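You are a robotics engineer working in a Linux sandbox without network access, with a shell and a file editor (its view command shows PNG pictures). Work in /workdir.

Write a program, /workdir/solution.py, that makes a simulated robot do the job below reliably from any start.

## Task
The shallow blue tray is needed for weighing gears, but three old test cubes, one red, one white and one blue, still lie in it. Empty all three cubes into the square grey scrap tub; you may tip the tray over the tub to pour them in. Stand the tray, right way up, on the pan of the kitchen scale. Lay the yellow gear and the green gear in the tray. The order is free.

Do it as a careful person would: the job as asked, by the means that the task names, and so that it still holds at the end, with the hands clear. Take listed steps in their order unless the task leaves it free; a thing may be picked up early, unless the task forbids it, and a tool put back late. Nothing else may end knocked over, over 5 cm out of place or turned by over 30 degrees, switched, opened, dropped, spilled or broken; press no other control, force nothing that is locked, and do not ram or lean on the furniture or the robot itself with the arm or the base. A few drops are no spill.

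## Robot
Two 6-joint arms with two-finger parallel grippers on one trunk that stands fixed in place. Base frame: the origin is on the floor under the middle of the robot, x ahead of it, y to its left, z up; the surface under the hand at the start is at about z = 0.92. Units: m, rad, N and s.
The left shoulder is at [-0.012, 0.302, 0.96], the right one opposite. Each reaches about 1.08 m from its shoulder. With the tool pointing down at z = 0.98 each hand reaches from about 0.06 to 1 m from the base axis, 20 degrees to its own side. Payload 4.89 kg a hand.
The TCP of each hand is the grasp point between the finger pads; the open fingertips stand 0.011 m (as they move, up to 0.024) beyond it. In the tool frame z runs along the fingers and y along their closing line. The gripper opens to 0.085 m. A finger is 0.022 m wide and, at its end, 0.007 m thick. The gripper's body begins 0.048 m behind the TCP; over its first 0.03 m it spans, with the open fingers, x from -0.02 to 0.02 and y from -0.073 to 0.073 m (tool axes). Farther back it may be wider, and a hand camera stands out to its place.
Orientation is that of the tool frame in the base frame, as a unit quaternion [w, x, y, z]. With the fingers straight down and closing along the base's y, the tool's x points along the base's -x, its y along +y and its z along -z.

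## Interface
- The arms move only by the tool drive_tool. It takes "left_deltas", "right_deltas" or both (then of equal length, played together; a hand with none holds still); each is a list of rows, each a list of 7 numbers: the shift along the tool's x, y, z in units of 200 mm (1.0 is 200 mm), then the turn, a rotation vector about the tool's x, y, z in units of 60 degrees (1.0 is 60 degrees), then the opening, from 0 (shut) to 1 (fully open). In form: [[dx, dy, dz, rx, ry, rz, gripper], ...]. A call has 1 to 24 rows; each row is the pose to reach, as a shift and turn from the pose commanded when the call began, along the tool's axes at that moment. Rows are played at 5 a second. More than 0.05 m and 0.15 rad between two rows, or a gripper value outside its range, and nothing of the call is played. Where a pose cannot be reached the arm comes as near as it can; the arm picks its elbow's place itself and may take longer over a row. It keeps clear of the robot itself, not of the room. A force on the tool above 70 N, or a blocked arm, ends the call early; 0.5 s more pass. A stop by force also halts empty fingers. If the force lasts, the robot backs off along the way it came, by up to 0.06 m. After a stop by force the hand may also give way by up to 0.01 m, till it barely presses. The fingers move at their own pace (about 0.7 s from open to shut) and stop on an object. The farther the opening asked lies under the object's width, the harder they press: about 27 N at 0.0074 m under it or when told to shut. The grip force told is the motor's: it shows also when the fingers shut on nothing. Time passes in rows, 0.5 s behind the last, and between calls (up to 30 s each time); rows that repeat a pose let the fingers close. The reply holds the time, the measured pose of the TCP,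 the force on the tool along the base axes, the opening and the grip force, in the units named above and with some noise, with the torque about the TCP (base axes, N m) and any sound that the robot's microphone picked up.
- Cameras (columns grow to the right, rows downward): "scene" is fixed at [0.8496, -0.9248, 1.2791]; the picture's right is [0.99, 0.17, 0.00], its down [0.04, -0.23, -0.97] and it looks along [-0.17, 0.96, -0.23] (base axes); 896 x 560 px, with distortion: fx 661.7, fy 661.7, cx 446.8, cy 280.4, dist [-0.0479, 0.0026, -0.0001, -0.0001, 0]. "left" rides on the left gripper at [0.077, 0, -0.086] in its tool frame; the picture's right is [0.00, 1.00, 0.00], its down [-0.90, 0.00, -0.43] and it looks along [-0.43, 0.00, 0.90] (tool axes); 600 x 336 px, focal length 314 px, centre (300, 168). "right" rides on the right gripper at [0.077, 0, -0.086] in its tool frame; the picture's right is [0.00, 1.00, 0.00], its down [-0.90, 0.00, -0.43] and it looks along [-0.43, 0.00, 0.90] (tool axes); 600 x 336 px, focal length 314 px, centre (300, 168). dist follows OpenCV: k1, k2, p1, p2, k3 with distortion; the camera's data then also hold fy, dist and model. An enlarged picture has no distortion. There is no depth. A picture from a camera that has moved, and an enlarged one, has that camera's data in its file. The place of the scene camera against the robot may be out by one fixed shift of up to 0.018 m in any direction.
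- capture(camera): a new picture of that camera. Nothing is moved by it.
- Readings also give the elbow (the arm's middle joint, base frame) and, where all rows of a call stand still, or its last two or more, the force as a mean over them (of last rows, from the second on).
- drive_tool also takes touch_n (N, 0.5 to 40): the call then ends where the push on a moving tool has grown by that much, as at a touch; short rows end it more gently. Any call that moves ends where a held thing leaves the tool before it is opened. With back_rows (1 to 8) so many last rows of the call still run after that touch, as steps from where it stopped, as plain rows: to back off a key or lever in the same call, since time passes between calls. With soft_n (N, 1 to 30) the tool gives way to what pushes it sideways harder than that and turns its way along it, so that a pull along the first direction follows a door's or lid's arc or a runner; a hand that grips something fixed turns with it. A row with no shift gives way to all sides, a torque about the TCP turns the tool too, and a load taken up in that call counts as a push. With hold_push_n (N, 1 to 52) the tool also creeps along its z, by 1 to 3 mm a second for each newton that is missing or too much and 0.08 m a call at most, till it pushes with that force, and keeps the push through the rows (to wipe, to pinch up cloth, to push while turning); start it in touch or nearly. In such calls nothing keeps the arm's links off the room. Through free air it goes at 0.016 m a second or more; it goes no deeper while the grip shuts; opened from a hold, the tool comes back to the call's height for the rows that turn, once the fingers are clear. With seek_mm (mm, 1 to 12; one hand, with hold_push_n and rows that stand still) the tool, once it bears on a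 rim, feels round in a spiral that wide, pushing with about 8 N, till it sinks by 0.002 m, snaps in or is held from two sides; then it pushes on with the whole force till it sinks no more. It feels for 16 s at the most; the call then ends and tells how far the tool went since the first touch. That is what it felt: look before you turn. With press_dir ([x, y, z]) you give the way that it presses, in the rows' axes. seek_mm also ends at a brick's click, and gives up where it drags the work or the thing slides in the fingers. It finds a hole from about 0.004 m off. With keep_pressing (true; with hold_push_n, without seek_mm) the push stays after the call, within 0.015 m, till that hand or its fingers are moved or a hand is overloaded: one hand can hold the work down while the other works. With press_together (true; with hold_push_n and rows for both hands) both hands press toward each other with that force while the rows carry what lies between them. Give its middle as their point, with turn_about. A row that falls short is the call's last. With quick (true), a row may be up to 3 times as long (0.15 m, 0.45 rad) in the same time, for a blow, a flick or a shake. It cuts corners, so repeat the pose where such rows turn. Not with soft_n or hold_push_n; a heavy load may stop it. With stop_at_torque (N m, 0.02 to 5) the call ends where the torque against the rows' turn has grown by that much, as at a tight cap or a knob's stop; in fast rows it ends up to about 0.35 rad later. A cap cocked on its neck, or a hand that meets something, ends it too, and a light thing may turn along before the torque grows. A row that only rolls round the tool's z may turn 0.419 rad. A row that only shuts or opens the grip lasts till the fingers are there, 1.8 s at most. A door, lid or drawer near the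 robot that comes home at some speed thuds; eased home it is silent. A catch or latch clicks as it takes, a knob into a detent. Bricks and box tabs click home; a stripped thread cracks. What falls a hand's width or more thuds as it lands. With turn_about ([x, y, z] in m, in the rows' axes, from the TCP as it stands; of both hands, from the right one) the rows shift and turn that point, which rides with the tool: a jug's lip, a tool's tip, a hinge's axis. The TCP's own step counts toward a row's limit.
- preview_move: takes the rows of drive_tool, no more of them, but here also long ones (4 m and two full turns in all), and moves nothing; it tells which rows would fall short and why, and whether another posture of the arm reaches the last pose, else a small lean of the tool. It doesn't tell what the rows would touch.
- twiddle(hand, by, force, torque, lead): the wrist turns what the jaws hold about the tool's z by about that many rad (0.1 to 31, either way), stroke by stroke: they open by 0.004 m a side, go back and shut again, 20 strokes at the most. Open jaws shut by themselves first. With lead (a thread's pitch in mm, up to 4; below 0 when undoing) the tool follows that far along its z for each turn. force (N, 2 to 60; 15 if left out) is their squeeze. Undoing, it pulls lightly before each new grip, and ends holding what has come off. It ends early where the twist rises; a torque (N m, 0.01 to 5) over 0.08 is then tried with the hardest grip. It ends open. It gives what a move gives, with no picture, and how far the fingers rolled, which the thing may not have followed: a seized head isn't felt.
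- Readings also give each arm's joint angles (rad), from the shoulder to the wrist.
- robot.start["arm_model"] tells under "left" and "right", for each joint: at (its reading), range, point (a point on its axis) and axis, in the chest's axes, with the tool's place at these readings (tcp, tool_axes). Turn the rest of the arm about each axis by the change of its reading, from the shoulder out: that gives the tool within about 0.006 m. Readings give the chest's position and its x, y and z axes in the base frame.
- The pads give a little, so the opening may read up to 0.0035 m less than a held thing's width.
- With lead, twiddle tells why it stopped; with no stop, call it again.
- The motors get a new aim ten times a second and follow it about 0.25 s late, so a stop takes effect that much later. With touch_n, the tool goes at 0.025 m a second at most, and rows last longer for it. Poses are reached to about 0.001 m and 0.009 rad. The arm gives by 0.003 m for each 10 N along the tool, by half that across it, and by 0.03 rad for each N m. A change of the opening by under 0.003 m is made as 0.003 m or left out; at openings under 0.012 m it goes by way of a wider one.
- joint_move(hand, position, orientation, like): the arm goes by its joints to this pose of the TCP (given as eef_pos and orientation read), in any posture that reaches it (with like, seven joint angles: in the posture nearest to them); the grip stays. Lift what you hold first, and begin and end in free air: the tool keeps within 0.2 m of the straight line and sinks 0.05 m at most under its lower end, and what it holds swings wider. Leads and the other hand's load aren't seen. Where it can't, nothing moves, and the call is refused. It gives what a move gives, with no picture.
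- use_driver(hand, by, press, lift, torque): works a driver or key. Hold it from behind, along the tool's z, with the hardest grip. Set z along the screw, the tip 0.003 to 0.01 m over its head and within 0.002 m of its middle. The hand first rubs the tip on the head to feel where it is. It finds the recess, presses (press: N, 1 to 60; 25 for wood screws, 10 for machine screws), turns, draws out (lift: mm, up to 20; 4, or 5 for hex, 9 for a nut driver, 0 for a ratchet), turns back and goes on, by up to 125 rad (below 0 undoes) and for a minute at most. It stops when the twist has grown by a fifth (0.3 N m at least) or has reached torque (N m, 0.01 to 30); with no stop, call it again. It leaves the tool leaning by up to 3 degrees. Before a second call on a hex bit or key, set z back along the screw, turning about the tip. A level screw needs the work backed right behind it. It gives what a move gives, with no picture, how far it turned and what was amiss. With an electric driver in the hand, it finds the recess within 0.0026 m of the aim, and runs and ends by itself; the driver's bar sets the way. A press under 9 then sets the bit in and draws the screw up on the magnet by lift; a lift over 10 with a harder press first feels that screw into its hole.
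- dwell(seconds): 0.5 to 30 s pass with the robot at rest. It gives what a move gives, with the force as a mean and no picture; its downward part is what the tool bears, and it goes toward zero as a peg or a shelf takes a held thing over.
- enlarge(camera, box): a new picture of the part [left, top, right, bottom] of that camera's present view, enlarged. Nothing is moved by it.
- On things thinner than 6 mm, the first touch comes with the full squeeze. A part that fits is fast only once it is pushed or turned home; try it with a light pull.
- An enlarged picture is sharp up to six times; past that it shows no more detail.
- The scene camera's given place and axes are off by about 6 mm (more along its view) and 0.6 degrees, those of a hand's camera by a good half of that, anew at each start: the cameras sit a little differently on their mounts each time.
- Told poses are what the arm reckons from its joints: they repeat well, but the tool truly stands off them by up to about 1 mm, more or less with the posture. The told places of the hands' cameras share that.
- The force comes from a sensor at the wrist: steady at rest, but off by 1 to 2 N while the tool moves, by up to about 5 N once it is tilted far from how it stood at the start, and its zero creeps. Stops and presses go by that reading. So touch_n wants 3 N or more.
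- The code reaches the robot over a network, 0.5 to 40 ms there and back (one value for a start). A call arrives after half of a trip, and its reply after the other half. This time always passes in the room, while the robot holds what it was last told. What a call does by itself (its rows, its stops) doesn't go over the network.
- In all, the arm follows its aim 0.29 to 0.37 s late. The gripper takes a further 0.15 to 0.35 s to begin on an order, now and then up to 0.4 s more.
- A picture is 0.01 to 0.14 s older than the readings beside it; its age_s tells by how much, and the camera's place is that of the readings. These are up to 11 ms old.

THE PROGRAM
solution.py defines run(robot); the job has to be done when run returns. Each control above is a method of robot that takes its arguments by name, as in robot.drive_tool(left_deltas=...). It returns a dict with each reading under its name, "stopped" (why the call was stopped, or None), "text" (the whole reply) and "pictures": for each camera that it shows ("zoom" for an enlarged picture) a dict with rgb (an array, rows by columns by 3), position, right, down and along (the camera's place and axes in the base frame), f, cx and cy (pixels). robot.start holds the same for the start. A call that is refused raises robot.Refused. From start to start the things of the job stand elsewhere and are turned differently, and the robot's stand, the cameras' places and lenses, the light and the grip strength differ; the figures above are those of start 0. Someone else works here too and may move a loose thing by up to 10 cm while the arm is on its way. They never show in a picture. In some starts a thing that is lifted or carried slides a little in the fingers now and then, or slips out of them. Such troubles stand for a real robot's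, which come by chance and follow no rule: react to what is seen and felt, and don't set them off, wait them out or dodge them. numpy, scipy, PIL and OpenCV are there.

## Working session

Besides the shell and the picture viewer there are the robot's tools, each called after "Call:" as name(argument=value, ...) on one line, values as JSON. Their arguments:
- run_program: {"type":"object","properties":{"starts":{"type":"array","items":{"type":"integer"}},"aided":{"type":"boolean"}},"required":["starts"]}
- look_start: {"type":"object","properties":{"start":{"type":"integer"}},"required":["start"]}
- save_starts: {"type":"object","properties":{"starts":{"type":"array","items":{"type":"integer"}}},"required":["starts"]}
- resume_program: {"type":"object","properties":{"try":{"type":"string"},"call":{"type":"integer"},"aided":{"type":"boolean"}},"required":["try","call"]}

Start 0 reads:
t: 0.0
left_eef_pos: [0.3826, 0.065, 1.2056]
left_orientation: [0.0, 0.0, 1.0, -0.001]
left_wrist_force: [0.0, 0.0, 0.0]
left_ft_torque: [0.0, 0.0, 0.0]
left_finger_gap: 0.0853
left_finger_force: 0.0
left_joint angles: [0.55, -0.063, 0.0, 1.471, 1.408, 1.569, 0.55]
left_elbow: [0.034, 0.428, 1.3842]
right_eef_pos: [0.4723, -0.3023, 1.2636]
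right_orientation: [0.001, 0.0, 1.0, 0.0]
right_wrist_force: [0.0, 0.0, 0.0]
right_ft_torque: [0.0, 0.0, 0.0]
right_finger_gap: 0.0853
right_finger_force: 0.1
right_joint angles: [-0.04, -0.152, 0.0, 1.396, 1.246, 1.571, -0.038]
right_elbow: [-0.004, -0.41, 1.3801]
chest position: [-0.0001, -0.0, 0.9599]
chest axes: [[1.0, -0.0002, 0.0], [0.0002, 1.0, 0.0], [0.0, 0.0, 1.0]]
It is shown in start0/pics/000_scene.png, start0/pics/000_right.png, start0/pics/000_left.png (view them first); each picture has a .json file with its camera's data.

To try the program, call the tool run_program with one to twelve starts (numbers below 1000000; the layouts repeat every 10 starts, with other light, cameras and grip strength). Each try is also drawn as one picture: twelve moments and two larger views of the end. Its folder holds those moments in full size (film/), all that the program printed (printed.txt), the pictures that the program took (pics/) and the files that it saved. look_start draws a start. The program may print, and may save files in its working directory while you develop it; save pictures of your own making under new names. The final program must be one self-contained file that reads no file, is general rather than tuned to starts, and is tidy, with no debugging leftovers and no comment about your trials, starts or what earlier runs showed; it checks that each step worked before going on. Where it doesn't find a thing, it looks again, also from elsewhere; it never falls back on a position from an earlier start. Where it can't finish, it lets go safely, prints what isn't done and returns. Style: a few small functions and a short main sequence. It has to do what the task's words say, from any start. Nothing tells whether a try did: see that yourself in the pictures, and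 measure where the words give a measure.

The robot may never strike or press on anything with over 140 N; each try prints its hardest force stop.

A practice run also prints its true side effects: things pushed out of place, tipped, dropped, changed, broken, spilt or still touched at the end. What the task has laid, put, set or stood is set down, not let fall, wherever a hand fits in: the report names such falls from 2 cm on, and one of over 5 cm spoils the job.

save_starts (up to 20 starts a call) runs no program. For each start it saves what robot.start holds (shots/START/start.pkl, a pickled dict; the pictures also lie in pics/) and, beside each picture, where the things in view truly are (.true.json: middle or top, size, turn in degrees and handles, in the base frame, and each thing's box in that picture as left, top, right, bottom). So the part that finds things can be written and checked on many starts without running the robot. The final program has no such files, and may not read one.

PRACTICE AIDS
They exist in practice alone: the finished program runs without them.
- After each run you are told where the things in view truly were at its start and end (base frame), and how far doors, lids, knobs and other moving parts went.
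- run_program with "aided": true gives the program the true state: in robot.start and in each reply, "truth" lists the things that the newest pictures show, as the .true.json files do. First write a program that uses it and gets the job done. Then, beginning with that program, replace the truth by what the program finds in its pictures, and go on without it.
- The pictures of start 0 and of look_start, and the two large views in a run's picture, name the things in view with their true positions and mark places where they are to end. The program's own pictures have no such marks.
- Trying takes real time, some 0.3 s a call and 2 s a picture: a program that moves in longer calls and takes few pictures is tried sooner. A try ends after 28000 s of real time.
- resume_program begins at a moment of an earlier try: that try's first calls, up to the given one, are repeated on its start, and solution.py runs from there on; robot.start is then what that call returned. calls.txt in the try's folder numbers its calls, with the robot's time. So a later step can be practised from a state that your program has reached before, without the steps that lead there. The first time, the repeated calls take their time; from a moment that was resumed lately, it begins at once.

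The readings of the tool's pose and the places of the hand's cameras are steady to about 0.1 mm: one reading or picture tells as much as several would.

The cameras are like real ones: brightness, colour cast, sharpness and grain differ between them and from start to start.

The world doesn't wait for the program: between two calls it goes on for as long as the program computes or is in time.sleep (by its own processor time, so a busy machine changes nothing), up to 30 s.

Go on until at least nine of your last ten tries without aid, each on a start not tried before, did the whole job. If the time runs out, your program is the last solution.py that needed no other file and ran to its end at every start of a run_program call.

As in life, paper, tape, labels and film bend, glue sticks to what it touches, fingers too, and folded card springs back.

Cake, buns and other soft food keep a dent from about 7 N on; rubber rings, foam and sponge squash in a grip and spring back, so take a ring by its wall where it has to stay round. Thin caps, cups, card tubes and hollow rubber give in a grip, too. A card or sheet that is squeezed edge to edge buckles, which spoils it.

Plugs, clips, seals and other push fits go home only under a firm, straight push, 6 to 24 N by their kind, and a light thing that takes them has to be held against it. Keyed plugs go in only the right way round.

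```bash
cd /workdir; ls -laR . | head -50; cat start0/pics/*.json; nproc; free -g; python3 -c "import cv2, scipy, numpy; print(cv2.__version__, scipy.__version__, numpy.__version__)"
```

```text
.:
total 16
drwxr-xr-x  4 agent agent 4096 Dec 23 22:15 .
drwxr-xr-x 22 root  root  4096 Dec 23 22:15 ..
drwxr-xr-x  2 agent agent 4096 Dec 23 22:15 pics
drwxr-xr-x  3 agent agent 4096 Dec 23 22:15 start0

./pics:
total 8
drwxr-xr-x 2 agent agent 4096 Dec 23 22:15 .
drwxr-xr-x 4 agent agent 4096 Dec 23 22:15 ..

./start0:
total 12
drwxr-xr-x 3 agent agent 4096 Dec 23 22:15 .
drwxr-xr-x 4 agent agent 4096 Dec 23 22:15 ..
drwxr-xr-x 2 agent agent 4096 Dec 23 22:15 pics

./start0/pics:
total 1252
drwxr-xr-x 2 agent agent   4096 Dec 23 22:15 .
drwxr-xr-x 3 agent agent   4096 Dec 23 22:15 ..
-rw-r--r-- 1 agent agent    195 Jan  1  1970 000_left.json
-rw-r--r-- 1 agent agent 289232 Jan  1  1970 000_left.png
-rw-r--r-- 1 agent agent    197 Jan  1  1970 000_right.json
-rw-r--r-- 1 agent agent 329446 Jan  1  1970 000_right.png
-rw-r--r-- 1 agent agent    277 Jan  1  1970 000_scene.json
-rw-r--r-- 1 agent agent 635124 Jan  1  1970 000_scene.png
{"position": [0.3051, 0.0643, 1.2922], "right": [-0.0016, 1.0, -0.0019], "down": [0.9033, 0.0023, 0.429], "along": [0.429, -0.0011, -0.9033], "f": 313.8, "cx": 300.0, "cy": 168.0, "age_s": 0.047}{"position": [0.3951, -0.3027, 1.3498], "right": [-0.001, 1.0, -0.0012], "down": [0.9027, 0.0013, 0.4304], "along": [0.4304, -0.0006, -0.9027], "f": 313.8, "cx": 300.0, "cy": 168.0, "age_s": 0.023}{"position": [0.8496, -0.9248, 1.2791], "right": [0.9854, 0.1702, 0.0], "down": [0.0394, -0.228, -0.9729], "along": [-0.1656, 0.9587, -0.2314], "f": 661.7, "cx": 446.8, "cy": 280.4, "fy": 661.7, "dist": [-0.0479, 0.0026, -0.0001, -0.0001, 0], "model": "radial", "age_s":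 0.105}2
               total        used        free      shared  buff/cache   available
Mem:               3           0           3           0           0           3
Swap:              0           0           0
4.12.0 1.16.1 2.3.5
```

View /workdir/start0/pics/000_scene.png

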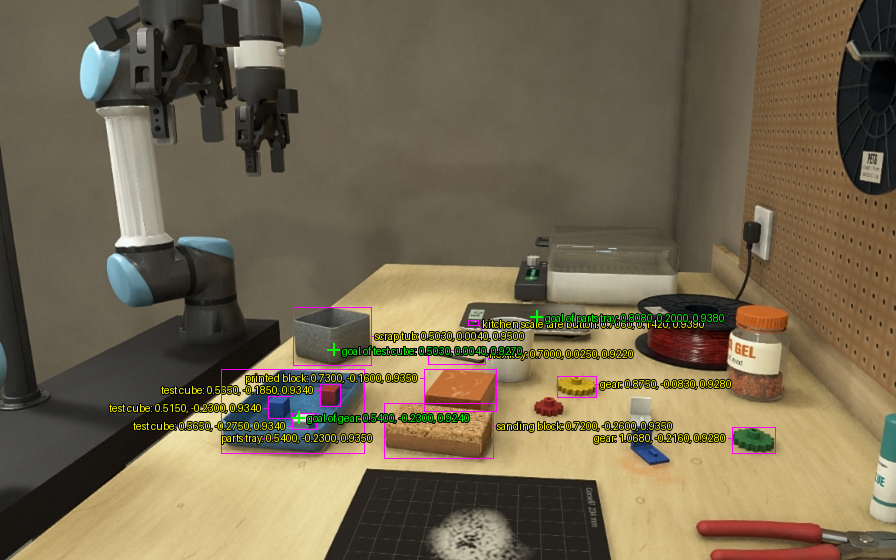

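View /workdir/start0/pics/000_right.png

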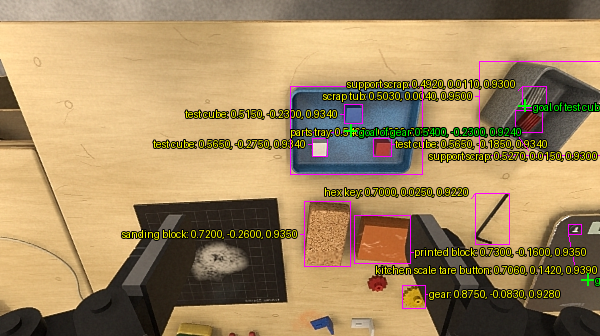

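View /workdir/start0/pics/000_left.png

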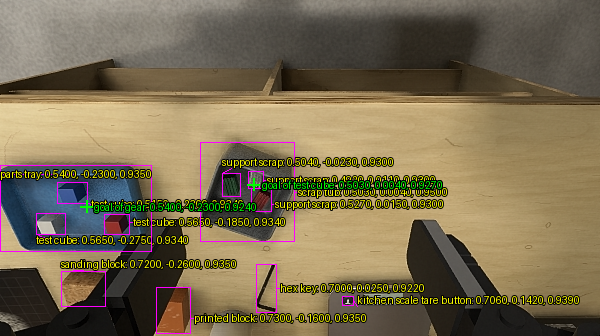

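Call:
save_starts(starts=[0,1,2,3,4,5,6,7,8,9,10,11,12,13,14,15,16,17,18,19])

```text
shots/0: start.pkl, pics/000_scene.true.json, pics/000_right.true.json, pics/000_left.true.json
shots/1: start.pkl, pics/000_scene.true.json, pics/000_right.true.json, pics/000_left.true.json
shots/2: start.pkl, pics/000_scene.true.json, pics/000_right.true.json, pics/000_left.true.json
shots/3: start.pkl, pics/000_scene.true.json, pics/000_right.true.json, pics/000_left.true.json
shots/4: start.pkl, pics/000_scene.true.json, pics/000_right.true.json, pics/000_left.true.json
shots/5: start.pkl, pics/000_scene.true.json, pics/000_right.true.json, pics/000_left.true.json
shots/6: start.pkl, pics/000_scene.true.json, pics/000_right.true.json, pics/000_left.true.json
shots/7: start.pkl, pics/000_scene.true.json, pics/000_right.true.json, pics/000_left.true.json
shots/8: start.pkl, pics/000_scene.true.json, pics/000_right.true.json, pics/000_left.true.json
shots/9: start.pkl, pics/000_scene.true.json, pics/000_right.true.json, pics/000_left.true.json
shots/10: start.pkl, pics/000_scene.true.json, pics/000_right.true.json, pics/000_left.true.json
shots/11: start.pkl, pics/000_scene.true.json, pics/000_right.true.json, pics/000_left.true.json
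shots/12: start.pkl, pics/000_scene.true.json, pics/000_right.true.json, pics/000_left.true.json
shots/13: start.pkl, pics/000_scene.true.json, pics/000_right.true.json, pics/000_left.true.json
shots/14: start.pkl, pics/000_scene.true.json, pics/000_right.true.json, pics/000_left.true.json
shots/15: start.pkl, pics/000_scene.true.json, pics/000_right.true.json, pics/000_left.true.json
shots/16: start.pkl, pics/000_scene.true.json, pics/000_right.true.json, pics/000_left.true.json
shots/17: start.pkl, pics/000_scene.true.json, pics/000_right.true.json, pics/000_left.true.json
shots/18: start.pkl, pics/000_scene.true.json, pics/000_right.true.json, pics/000_left.true.json
shots/19: start.pkl, pics/000_scene.true.json, pics/000_right.true.json, pics/000_left.true.json
```

```bash
cd /workdir; ls shots/0 shots/0/pics; cat shots/0/pics/000_scene.true.json; echo; python3 -c "
import pickle
d=pickle.load(open('shots/0/start.pkl','rb'))
for k,v in d.items():
    if k=='pictures':
        for c,p in v.items(): print(c,{a:(b if a!='rgb' else b.shape) for a,b in p.items()})
    else: print(k, repr(v))
"
```

```text
shots/0:
pics
start.pkl

shots/0/pics:
000_left.json
000_left.png
000_left.true.json
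000_right.json
000_right.png
000_right.true.json
000_scene.json
000_scene.png
000_scene.true.json
{"time_s": 0.0, "things": [{"name": "test cube", "centre": [0.565, -0.185, 0.934], "size": [0.02, 0.02, 0.02], "yaw": -90.0, "tilt": 0, "foot_top_z": [0.924, 0.944], "box": [320, 384, 340, 406]}, {"name": "scrap tub", "centre": [0.503, 0.004, 0.95], "size": [0.09, 0.09, 0.06], "yaw": 157.0, "tilt": 0, "foot_top_z": [0.92, 0.98], "box": [293, 307, 371, 365]}, {"name": "test cube", "centre": [0.515, -0.23, 0.934], "size": [0.02, 0.02, 0.02], "yaw": -90.0, "tilt": 0, "foot_top_z": [0.924, 0.944], "box": [268, 396, 291, 418]}, {"name": "test cube", "centre": [0.565, -0.275, 0.934], "size": [0.02, 0.02, 0.02], "yaw": -90.0, "tilt": 0, "foot_top_z": [0.924, 0.944], "box": [292, 413, 316, 429]}, {"name": "parts tray", "centre": [0.54, -0.23, 0.935], "size": [0.17, 0.12, 0.03], "yaw": -90.0, "tilt": 0, "foot_top_z": [0.92, 0.95], "box": [221, 369, 364, 453]}, {"name": "kitchen scale pan", "top": [0.808, 0.2, 0.938], "size": [0.146, 0.14], "yaw": -88.0}, {"name": "gear", "centre": [0.875, -0.083, 0.928], "size": [0.052, 0.052, 0.016], "yaw": -19.0, "tilt": 0, "foot_top_z": [0.92, 0.936], "box": [557, 376, 596, 397]}, {"name": "parts tray", "top": [0.54, -0.23, 0.924], "size": [0.164, 0.114], "yaw": -90.0}, {"name": "gear", "centre": [1.068, -0.216, 0.928], "size": [0.044, 0.044, 0.016], "yaw": 69.0, "tilt": 0, "foot_top_z": [0.92, 0.936], "box": [732, 427, 775, 453]}, {"name": "support scrap", "centre": [0.492, 0.011, 0.93], "size": [0.024, 0.016, 0.012], "yaw": 169.0, "tilt": 0, "foot_top_z": [0.924, 0.936]}, {"name": "support scrap", "centre": [0.504, -0.023, 0.93], "size": [0.024, 0.016, 0.012], "yaw": -171.0, "tilt": 0, "foot_top_z": [0.924, 0.936]}, {"name": "support scrap", "centre":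 [0.527, 0.015, 0.93], "size": [0.024, 0.016, 0.012], "yaw": 149.0, "tilt": 0, "foot_top_z": [0.924, 0.936]}, {"name": "sanding block", "centre": [0.72, -0.26, 0.935], "size": [0.11, 0.062, 0.03], "yaw": -5.0, "tilt": 0, "foot_top_z": [0.92, 0.95], "box": [384, 403, 493, 458]}, {"name": "kitchen scale tare button", "centre": [0.706, 0.142, 0.939], "handles": [[0.706, 0.142, 0.941]], "moves": "slides", "axis": [0.0, 0.0, -1.0], "now": -0.0, "shut_open": [0.0, 0.002], "box": [468, 320, 478, 325]}, {"name": "hex key", "centre": [0.7, 0.025, 0.922], "size": [0.095, 0.036, 0.005], "yaw": -20.0, "tilt": 0, "foot_top_z": [0.92, 0.925], "handles": [[0.686, 0.014, 0.922]], "box": [428, 350, 485, 364]}, {"name": "printed block", "centre": [0.73, -0.16, 0.935], "size": [0.09, 0.07, 0.03], "yaw": -96.0, "tilt": 0, "foot_top_z": [0.92, 0.95], "box": [424, 369, 496, 411]}]}
stopped None
text 't: 0.0\nleft_eef_pos: [0.3826, 0.065, 1.2056]\nleft_orientation: [0.0, 0.0, 1.0, -0.001]\nleft_wrist_force: [0.0, 0.0, 0.0]\nleft_ft_torque: [0.0, 0.0, 0.0]\nleft_finger_gap: 0.0853\nleft_finger_force: 0.0\nleft_joint angles: [0.55, -0.063, 0.0, 1.471, 1.408, 1.569, 0.55]\nleft_elbow: [0.034, 0.428, 1.3842]\nright_eef_pos: [0.4723, -0.3023, 1.2636]\nright_orientation: [0.001, 0.0, 1.0, 0.0]\nright_wrist_force: [0.0, 0.0, 0.0]\nright_ft_torque: [0.0, 0.0, 0.0]\nright_finger_gap: 0.0853\nright_finger_force: 0.1\nright_joint angles: [-0.04, -0.152, 0.0, 1.396, 1.246, 1.571, -0.038]\nright_elbow: [-0.004, -0.41, 1.3801]\nchest position: [-0.0001, -0.0, 0.9599]\nchest axes: [[1.0, -0.0002, 0.0], [0.0002, 1.0, 0.0], [0.0, 0.0, 1.0]]'
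t 0.0
left_eef_pos [0.3826, 0.065, 1.2056]
left_orientation [0.0, 0.0, 1.0, -0.001]
left_wrist_force [0.0, 0.0, 0.0]
left_ft_torque [0.0, 0.0, 0.0]
left_finger_gap 0.0853
left_finger_force 0.0
left_joint angles [0.55, -0.063, 0.0, 1.471, 1.408, 1.569, 0.55]
left_elbow [0.034, 0.428, 1.3842]
right_eef_pos [0.4723, -0.3023, 1.2636]
right_orientation [0.001, 0.0, 1.0, 0.0]
right_wrist_force [0.0, 0.0, 0.0]
right_ft_torque [0.0, 0.0, 0.0]
right_finger_gap 0.0853
right_finger_force 0.1
right_joint angles [-0.04, -0.152, 0.0, 1.396, 1.246, 1.571, -0.038]
right_elbow [-0.004, -0.41, 1.3801]
chest position [-0.0001, -0.0, 0.9599]
chest axes [[1.0, -0.0002, 0.0], [0.0002, 1.0, 0.0], [0.0, 0.0, 1.0]]
scene {'position': array([ 0.8496, -0.9248,  1.2791]), 'right': array([0.9854, 0.1702, 0.    ]), 'down': array([ 0.0394, -0.228 , -0.9729]), 'along': array([-0.1656,  0.9587, -0.2314]), 'f': 661.7, 'cx': 446.8, 'cy': 280.4, 'fy': 661.7, 'dist': array([-0.0479,  0.0026, -0.0001, -0.0001,  0.    ]), 'model': 'radial', 'age_s': 0.105, 'rgb': (560, 896, 3)}
right {'position': array([ 0.3951, -0.3027,  1.3498]), 'right': array([-0.001 ,  1.    , -0.0012]), 'down': array([0.9027, 0.0013, 0.4304]), 'along': array([ 4.304e-01, -6.000e-04, -9.027e-01]), 'f': 313.8, 'cx': 300.0, 'cy': 168.0, 'age_s': 0.023, 'rgb': (336, 600, 3)}
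left {'position': array([0.3051, 0.0643, 1.2922]), 'right': array([-0.0016,  1.    , -0.0019]), 'down': array([0.9033, 0.0023, 0.429 ]), 'along': array([ 0.429 , -0.0011, -0.9033]), 'f': 313.8, 'cx': 300.0, 'cy': 168.0, 'age_s': 0.047, 'rgb': (336, 600, 3)}
arm_model {'left': {'at': [0.54943, -0.06248, 0.0, 1.47096, 1.40866, 1.56992, 0.54995], 'range': [[-2.96706, 2.96706], [-1.65806, 1.95477], [0.0, 0.0], [0.03491, 2.86234], [-1.15192, 4.76475], [-2.96706, 2.96706], [-3.05433, 3.05433]], 'point': [[0.06, 0.42, 0.0], [-0.0121, 0.3023, 0.0], [-0.0121, 0.3023, 0.0], [0.0337, 0.4279, 0.4242], [0.3637, 0.2259, 0.4875], [0.2973, 0.1176, 0.4875], [0.3826, 0.0652, 0.3875]], 'axis': [[0.0, 0.0, -1.0], [0.5222, 0.8528, 0.0], [0.0, 0.0, 0.0], [0.5222, 0.8528, 0.0], [-0.5222, -0.8528, 0.0], [0.8528, -0.5222, 0.0002], [0.0003, 0.0009, 1.0]], 'slides': [False, False, False, False, False, False, False], 'tcp': [0.3825, 0.0651, 0.2455], 'tool_axes': [[-1.0, -0.0005, 0.0003], [-0.0005, 1.0, -0.0009], [-0.0003, -0.0009, -1.0]]}, 'right': {'at': [-0.03962, -0.15219, 0.0, 1.39696, 1.24582, 1.57097, -0.0391], 'range': [[-2.96706, 2.96706], [-1.65806, 1.95477], [0.0, 0.0], [0.03491, 2.86234], [-1.15192, 4.76475], [-2.96706, 2.96706], [-3.05433, 3.05433]], 'point': [[0.06, -0.42, 0.0], [0.0655, -0.2821, 0.0], [0.0655, -0.2821, 0.0], [-0.0041, -0.4105, 0.4201], [0.367, -0.4251, 0.5456], [0.372, -0.2982, 0.5456], [0.472, -0.3022, 0.4457]], 'axis': [[0.0, 0.0, 1.0], [0.0395, 0.9992, 0.0], [0.0, 0.0, 0.0], [0.0395, 0.9992, 0.0], [-0.0395, -0.9992, 0.0], [-0.9992, 0.0395, -0.001], [0.001, -0.0002, -1.0]], 'slides': [False, False, False, False, False, False, False], 'tcp': [0.4722, -0.3022, 0.3037], 'tool_axes': [[-1.0, 0.0004, -0.001], [0.0004, 1.0, -0.0002], [0.001, -0.0002, -1.0]]}}
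```

```bash
cd /workdir; cat > tab.py <<'E'
import json,pickle,sys
for s in range(20):
    d=pickle.load(open(f'shots/{s}/start.pkl','rb'))
    th={}
    print('==',s,d['left_eef_pos'],d['right_eef_pos'],d['chest position'],d['chest axes'][0], d['pictures']['scene']['position'], d['pictures']['scene']['along'])
    seen=set()
    for c in ['scene','left','right']:
        for t in json.load(open(f'shots/{s}/pics/000_{c}.true.json'))['things']:
            k=(t['name'],tuple(t.get('centre',t.get('top'))))
            if k in seen: continue
            seen.add(k)
            if s<10 or t['name'] in('parts tray',): print('   ',t['name'],k[1],t.get('size'),t.get('yaw'))
E
python3 tab.py | grep -v "support scrap"
```

```text
== 0 [0.3826, 0.065, 1.2056] [0.4723, -0.3023, 1.2636] [-0.0001, -0.0, 0.9599] [1.0, -0.0002, 0.0] [ 0.8496 -0.9248  1.2791] [-0.1656  0.9587 -0.2314]
    test cube (0.565, -0.185, 0.934) [0.02, 0.02, 0.02] -90.0
    scrap tub (0.503, 0.004, 0.95) [0.09, 0.09, 0.06] 157.0
    test cube (0.515, -0.23, 0.934) [0.02, 0.02, 0.02] -90.0
    test cube (0.565, -0.275, 0.934) [0.02, 0.02, 0.02] -90.0
    parts tray (0.54, -0.23, 0.935) [0.17, 0.12, 0.03] -90.0
    kitchen scale pan (0.808, 0.2, 0.938) [0.146, 0.14] -88.0
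    gear (0.875, -0.083, 0.928) [0.052, 0.052, 0.016] -19.0
    parts tray (0.54, -0.23, 0.924) [0.164, 0.114] -90.0
    gear (1.068, -0.216, 0.928) [0.044, 0.044, 0.016] 69.0
    sanding block (0.72, -0.26, 0.935) [0.11, 0.062, 0.03] -5.0
    kitchen scale tare button (0.706, 0.142, 0.939) None None
    hex key (0.7, 0.025, 0.922) [0.095, 0.036, 0.005] -20.0
    printed block (0.73, -0.16, 0.935) [0.09, 0.07, 0.03] -96.0
== 1 [0.3752, 0.0987, 1.2462] [0.4913, -0.2702, 1.2227] [0.0, 0.0001, 0.9601] [1.0, -0.0002, 0.0] [ 0.2109 -0.8459  1.3138] [ 0.4886  0.8373 -0.2454]
    test cube (0.615, -0.135, 0.934) [0.02, 0.02, 0.02] -90.0
    scrap tub (0.511, 0.1, 0.95) [0.09, 0.09, 0.06] 71.0
    test cube (0.565, -0.18, 0.934) [0.02, 0.02, 0.02] -90.0
    test cube (0.615, -0.225, 0.934) [0.02, 0.02, 0.02] -90.0
    parts tray (0.59, -0.18, 0.935) [0.17, 0.12, 0.03] -90.0
    kitchen scale pan (0.858, 0.25, 0.938) [0.146, 0.14] -88.0
    gear (1.05, -0.297, 0.928) [0.052, 0.052, 0.016] -161.0
    parts tray (0.59, -0.18, 0.924) [0.164, 0.114] -90.0
    gear (1.004, -0.014, 0.928) [0.044, 0.044, 0.016] 17.0
    sanding block (0.77, -0.21, 0.935) [0.11, 0.062, 0.03] -5.0
    printed block (0.78, -0.11, 0.935) [0.09, 0.07, 0.03] -96.0
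== 2 [0.5229, 0.2016, 1.2096] [0.4178, -0.2253, 1.2811] [0.0001, -0.0001, 0.9602] [1.0, -0.0002, 0.0] [ 0.4874 -0.725   1.5891] [ 0.1958  0.7769 -0.5984]
    test cube (0.565, -0.135, 0.934) [0.02, 0.02, 0.02] -90.0
    scrap tub (0.548, 0.014, 0.95) [0.09, 0.09, 0.06] -101.0
    test cube (0.515, -0.18, 0.934) [0.02, 0.02, 0.02] -90.0
    test cube (0.565, -0.225, 0.934) [0.02, 0.02, 0.02] -90.0
    parts tray (0.54, -0.18, 0.935) [0.17, 0.12, 0.03] -90.0
    kitchen scale pan (0.808, 0.25, 0.938) [0.146, 0.14] -88.0
    gear (1.046, -0.169, 0.928) [0.052, 0.052, 0.016] 169.0
    parts tray (0.54, -0.18, 0.924) [0.164, 0.114] -90.0
    gear (0.862, 0.018, 0.928) [0.044, 0.044, 0.016] -86.0
    kitchen scale tare button (0.706, 0.192, 0.939) None None
    hex key (0.7, 0.075, 0.922) [0.095, 0.036, 0.005] -20.0
    kitchen scale (0.79, 0.25, 0.929) [0.17, 0.22, 0.018] -88.0
    desiccant cup (0.78, 0.005, 0.958) [0.072, 0.07, 0.075] -90.0
== 3 [0.5286, 0.1876, 1.1911] [0.3991, -0.2566, 1.2949] [0.0001, 0.0, 0.9599] [1.0, 0.0, 0.0] [ 0.508  -0.7697  1.5822] [ 0.0241  0.8295 -0.558 ]
    test cube (0.415, -0.085, 0.934) [0.02, 0.02, 0.02] -90.0
    scrap tub (0.428, 0.162, 0.95) [0.09, 0.09, 0.06] 129.0
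    test cube (0.365, -0.13, 0.934) [0.02, 0.02, 0.02] -90.0
    test cube (0.415, -0.175, 0.934) [0.02, 0.02, 0.02] -90.0
    parts tray (0.39, -0.13, 0.935) [0.17, 0.12, 0.03] -90.0
    kitchen scale pan (0.658, 0.301, 0.938) [0.146, 0.14] -88.0
    gear (0.884, -0.239, 0.928) [0.052, 0.052, 0.016] 100.0
    parts tray (0.39, -0.13, 0.924) [0.164, 0.114] -90.0
    gear (0.902, -0.074, 0.928) [0.044, 0.044, 0.016] 155.0
    kitchen scale tare button (0.556, 0.242, 0.939) None None
    hex key (0.55, 0.125, 0.922) [0.095, 0.036, 0.005] -20.0
    desiccant cup (0.63, 0.055, 0.958) [0.072, 0.07, 0.075] -90.0
    kitchen scale (0.64, 0.3, 0.929) [0.17, 0.22, 0.018] -88.0
    printed block (0.58, -0.06, 0.935) [0.09, 0.07, 0.03] -96.0
== 4 [0.442, 0.1709, 1.2429] [0.4102, -0.238, 1.2683] [-0.0002, -0.0001, 0.9599] [1.0, -0.0002, 0.0] [ 0.4888 -0.6074  1.7867] [ 0.1588  0.6326 -0.758 ]
    test cube (0.565, -0.135, 0.934) [0.02, 0.02, 0.02] -90.0
    scrap tub (0.474, 0.254, 0.95) [0.09, 0.09, 0.06] -22.0
    test cube (0.515, -0.18, 0.934) [0.02, 0.02, 0.02] -90.0
    test cube (0.565, -0.225, 0.934) [0.02, 0.02, 0.02] -90.0
    parts tray (0.54, -0.18, 0.935) [0.17, 0.12, 0.03] -90.0
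    kitchen scale pan (0.808, 0.25, 0.938) [0.146, 0.14] -88.0
    gear (0.84, -0.226, 0.928) [0.052, 0.052, 0.016] -72.0
    parts tray (0.54, -0.18, 0.924) [0.164, 0.114] -90.0
    gear (1.041, -0.122, 0.928) [0.044, 0.044, 0.016] 74.0
    kitchen scale tare button (0.706, 0.192, 0.939) None None
    hex key (0.7, 0.075, 0.922) [0.095, 0.036, 0.005] -20.0
== 5 [0.4561, 0.1308, 1.2226] [0.4261, -0.2078, 1.241] [-0.0001, 0.0001, 0.9601] [1.0, -0.0002, 0.0] [ 0.6697 -0.7023  1.7485] [-0.0397  0.7289 -0.6834]
    test cube (0.515, -0.135, 0.934) [0.02, 0.02, 0.02] -90.0
    scrap tub (0.469, 0.265, 0.95) [0.09, 0.09, 0.06] 112.0
    test cube (0.465, -0.18, 0.934) [0.02, 0.02, 0.02] -90.0
    test cube (0.515, -0.225, 0.934) [0.02, 0.02, 0.02] -90.0
    parts tray (0.49, -0.18, 0.935) [0.17, 0.12, 0.03] -90.0
    kitchen scale pan (0.758, 0.25, 0.938) [0.146, 0.14] -88.0
    gear (1.035, -0.214, 0.928) [0.052, 0.052, 0.016] 35.0
    parts tray (0.49, -0.18, 0.924) [0.164, 0.114] -90.0
    gear (0.958, -0.122, 0.928) [0.044, 0.044, 0.016] 161.0
    kitchen scale tare button (0.656, 0.192, 0.939) None None
    hex key (0.65, 0.075, 0.922) [0.095, 0.036, 0.005] -20.0
    sanding block (0.67, -0.21, 0.935) [0.11, 0.062, 0.03] -5.0
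    desiccant cup (0.73, 0.005, 0.958) [0.072, 0.07, 0.075] -90.0
== 6 [0.3708, 0.115, 1.2467] [0.4693, -0.3059, 1.2578] [0.0, -0.0001, 0.96] [1.0, 0.0, 0.0] [ 0.7767 -0.9784  1.8066] [-0.1402  0.7949 -0.5903]
    test cube (0.565, -0.135, 0.934) [0.02, 0.02, 0.02] -90.0
    scrap tub (0.593, 0.277, 0.95) [0.09, 0.09, 0.06] -17.0
    test cube (0.515, -0.18, 0.934) [0.02, 0.02, 0.02] -90.0
    test cube (0.565, -0.225, 0.934) [0.02, 0.02, 0.02] -90.0
    parts tray (0.54, -0.18, 0.935) [0.17, 0.12, 0.03] -90.0
    kitchen scale pan (0.808, 0.251, 0.938) [0.146, 0.14] -88.0
    gear (0.857, -0.216, 0.928) [0.052, 0.052, 0.016] 8.0
    parts tray (0.54, -0.18, 0.924) [0.164, 0.114] -90.0
    gear (0.94, -0.046, 0.928) [0.044, 0.044, 0.016] 54.0
    sanding block (0.72, -0.21, 0.935) [0.11, 0.062, 0.03] -5.0
== 7 [0.3804, 0.075, 1.262] [0.3483, -0.1708, 1.3006] [-0.0001, 0.0002, 0.9602] [1.0, 0.0, 0.0] [ 0.7996 -0.737   1.6036] [-0.2116  0.7709 -0.6009]
    test cube (0.515, -0.135, 0.934) [0.02, 0.02, 0.02] -90.0
    scrap tub (0.487, 0.124, 0.95) [0.09, 0.09, 0.06] -2.0
    test cube (0.465, -0.18, 0.934) [0.02, 0.02, 0.02] -90.0
    test cube (0.515, -0.225, 0.934) [0.02, 0.02, 0.02] -90.0
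    parts tray (0.49, -0.18, 0.935) [0.17, 0.12, 0.03] -90.0
    kitchen scale pan (0.758, 0.251, 0.938) [0.146, 0.14] -88.0
    gear (0.997, -0.177, 0.928) [0.052, 0.052, 0.016] -161.0
    parts tray (0.49, -0.18, 0.924) [0.164, 0.114] -90.0
    gear (0.892, -0.063, 0.928) [0.044, 0.044, 0.016] -62.0
    hex key (0.65, 0.075, 0.922) [0.095, 0.036, 0.005] -20.0
    kitchen scale tare button (0.656, 0.192, 0.939) None None
== 8 [0.3817, 0.0686, 1.2259] [0.448, -0.337, 1.2659] [-0.0, -0.0001, 0.96] [1.0, 0.0, 0.0] [ 0.7312 -0.6206  1.8389] [-0.0834  0.5797 -0.8105]
    test cube (0.515, -0.185, 0.934) [0.02, 0.02, 0.02] -90.0
    scrap tub (0.488, 0.046, 0.95) [0.09, 0.09, 0.06] -54.0
    test cube (0.465, -0.23, 0.934) [0.02, 0.02, 0.02] -90.0
    test cube (0.515, -0.275, 0.934) [0.02, 0.02, 0.02] -90.0
    parts tray (0.49, -0.23, 0.935) [0.17, 0.12, 0.03] -90.0
    kitchen scale pan (0.758, 0.201, 0.938) [0.146, 0.14] -88.0
    gear (1.023, -0.24, 0.928) [0.052, 0.052, 0.016] 150.0
    parts tray (0.49, -0.23, 0.924) [0.164, 0.114] -90.0
    gear (0.831, -0.006, 0.928) [0.044, 0.044, 0.016] -163.0
    kitchen scale tare button (0.656, 0.142, 0.939) None None
    sanding block (0.67, -0.26, 0.935) [0.11, 0.062, 0.03] -5.0
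    hex key (0.65, 0.025, 0.922) [0.095, 0.036, 0.005] -20.0
    printed block (0.68, -0.16, 0.935) [0.09, 0.07, 0.03] -96.0
== 9 [0.4556, 0.1324, 1.227] [0.4965, -0.2603, 1.2221] [0.0, 0.0001, 0.96] [1.0, -0.0002, 0.0] [ 0.7651 -0.5925  1.8161] [-0.1413  0.6376 -0.7573]
    test cube (0.515, -0.135, 0.934) [0.02, 0.02, 0.02] -90.0
    scrap tub (0.407, 0.217, 0.95) [0.09, 0.09, 0.06] 58.0
    test cube (0.465, -0.18, 0.934) [0.02, 0.02, 0.02] -90.0
    test cube (0.515, -0.225, 0.934) [0.02, 0.02, 0.02] -90.0
    parts tray (0.49, -0.18, 0.935) [0.17, 0.12, 0.03] -90.0
    kitchen scale pan (0.758, 0.25, 0.938) [0.146, 0.14] -88.0
    gear (0.834, -0.022, 0.928) [0.052, 0.052, 0.016] -38.0
    parts tray (0.49, -0.18, 0.924) [0.164, 0.114] -90.0
    gear (1.029, -0.134, 0.928) [0.044, 0.044, 0.016] 117.0
    sanding block (0.67, -0.21, 0.935) [0.11, 0.062, 0.03] -5.0
    kitchen scale tare button (0.656, 0.192, 0.939) None None
    hex key (0.65, 0.075, 0.922) [0.095, 0.036, 0.005] -20.0
    printed block (0.68, -0.11, 0.935) [0.09, 0.07, 0.03] -96.0
== 10 [0.3803, 0.0771, 1.2207] [0.486, -0.279, 1.255] [-0.0001, 0.0001, 0.9598] [1.0, -0.0002, 0.0] [ 0.8796 -0.711   1.7143] [-0.1978  0.6748 -0.711 ]
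    parts tray (0.54, -0.23, 0.935) [0.17, 0.12, 0.03] -90.0
    parts tray (0.54, -0.23, 0.924) [0.164, 0.114] -90.0
== 11 [0.3655, 0.131, 1.2676] [0.5084, -0.2343, 1.2035] [0.0002, -0.0001, 0.96] [1.0, -0.0002, 0.0] [0.5687 0.9476 1.3436] [ 0.0313 -0.9534 -0.3002]
    parts tray (0.59, -0.18, 0.935) [0.17, 0.12, 0.03] -90.0
    parts tray (0.59, -0.18, 0.924) [0.164, 0.114] -90.0
== 12 [0.4559, 0.1313, 1.2275] [0.4605, -0.3191, 1.2686] [0.0001, -0.0, 0.96] [1.0, 0.0, 0.0] [0.5647 0.1279 2.0009] [ 0.0437 -0.1206 -0.9917]
    parts tray (0.54, -0.18, 0.935) [0.17, 0.12, 0.03] -90.0
    parts tray (0.54, -0.18, 0.924) [0.164, 0.114] -90.0
== 13 [0.3759, 0.0983, 1.2901] [0.4684, -0.3084, 1.2358] [-0.0, -0.0001, 0.9599] [1.0, 0.0, 0.0] [ 0.5486 -0.8816  1.3035] [ 0.002   0.9585 -0.2851]
    parts tray (0.39, -0.13, 0.935) [0.17, 0.12, 0.03] -90.0
    parts tray (0.39, -0.13, 0.924) [0.164, 0.114] -90.0
== 14 [0.4406, 0.1765, 1.2557] [0.4797, -0.2899, 1.226] [-0.0, -0.0001, 0.9599] [1.0, 0.0, 0.0] [ 0.8287 -0.7774  1.5924] [-0.1706  0.8151 -0.5537]
    parts tray (0.54, -0.18, 0.935) [0.17, 0.12, 0.03] -90.0
    parts tray (0.54, -0.18, 0.924) [0.164, 0.114] -90.0
== 15 [0.3711, 0.1136, 1.2918] [0.4931, -0.2673, 1.2309] [0.0001, -0.0, 0.9601] [1.0, -0.0002, 0.0] [ 0.9779 -0.8394  1.3813] [-0.3491  0.8582 -0.3765]
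    parts tray (0.49, -0.18, 0.935) [0.17, 0.12, 0.03] -90.0
    parts tray (0.49, -0.18, 0.924) [0.164, 0.114] -90.0
== 16 [0.4447, 0.1649, 1.2304] [0.4165, -0.2269, 1.2579] [0.0, 0.0, 0.96] [1.0, -0.0002, 0.0] [0.541  0.1309 1.9578] [ 0.048  -0.1184 -0.9918]
    parts tray (0.54, -0.18, 0.935) [0.17, 0.12, 0.03] -90.0
    parts tray (0.54, -0.18, 0.924) [0.164, 0.114] -90.0
== 17 [0.3796, 0.0805, 1.2383] [0.4274, -0.2049, 1.2746] [-0.0002, -0.0, 0.9598] [1.0, -0.0002, 0.0] [ 0.5212 -0.7176  1.6471] [ 0.1051  0.7594 -0.6421]
    parts tray (0.49, -0.18, 0.935) [0.17, 0.12, 0.03] -90.0
    parts tray (0.49, -0.18, 0.924) [0.164, 0.114] -90.0
== 18 [0.3777, 0.0871, 1.2352] [0.4965, -0.2605, 1.2416] [0.0001, 0.0001, 0.9599] [1.0, -0.0002, 0.0] [0.2915 0.7231 1.5704] [ 0.2655 -0.7852 -0.5595]
    parts tray (0.49, -0.23, 0.935) [0.17, 0.12, 0.03] -90.0
    parts tray (0.49, -0.23, 0.924) [0.164, 0.114] -90.0
== 19 [0.5168, 0.2173, 1.2055] [0.5166, -0.2177, 1.1932] [0.0, -0.0, 0.9601] [1.0, -0.0002, 0.0] [ 1.008  -0.7939  1.3653] [-0.3966  0.8504 -0.3458]
    parts tray (0.49, -0.18, 0.935) [0.17, 0.12, 0.03] -90.0
    parts tray (0.49, -0.18, 0.924) [0.164, 0.114] -90.0
```

```bash
cd /workdir; mkdir -p v; python3 -c "
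import pickle,cv2,numpy as np
for name,rng in (('a',range(0,4)),('b',range(4,8)),('c',range(8,12))):
    ims=[pickle.load(open(f'shots/{s}/start.pkl','rb'))['pictures']['scene']['rgb'] for s in rng]
    cv2.imwrite(f'v/scene_{name}.png',np.vstack([np.hstack(ims[:2]),np.hstack(ims[2:])])[:,:,::-1])
"
```

```text
(no output)
```

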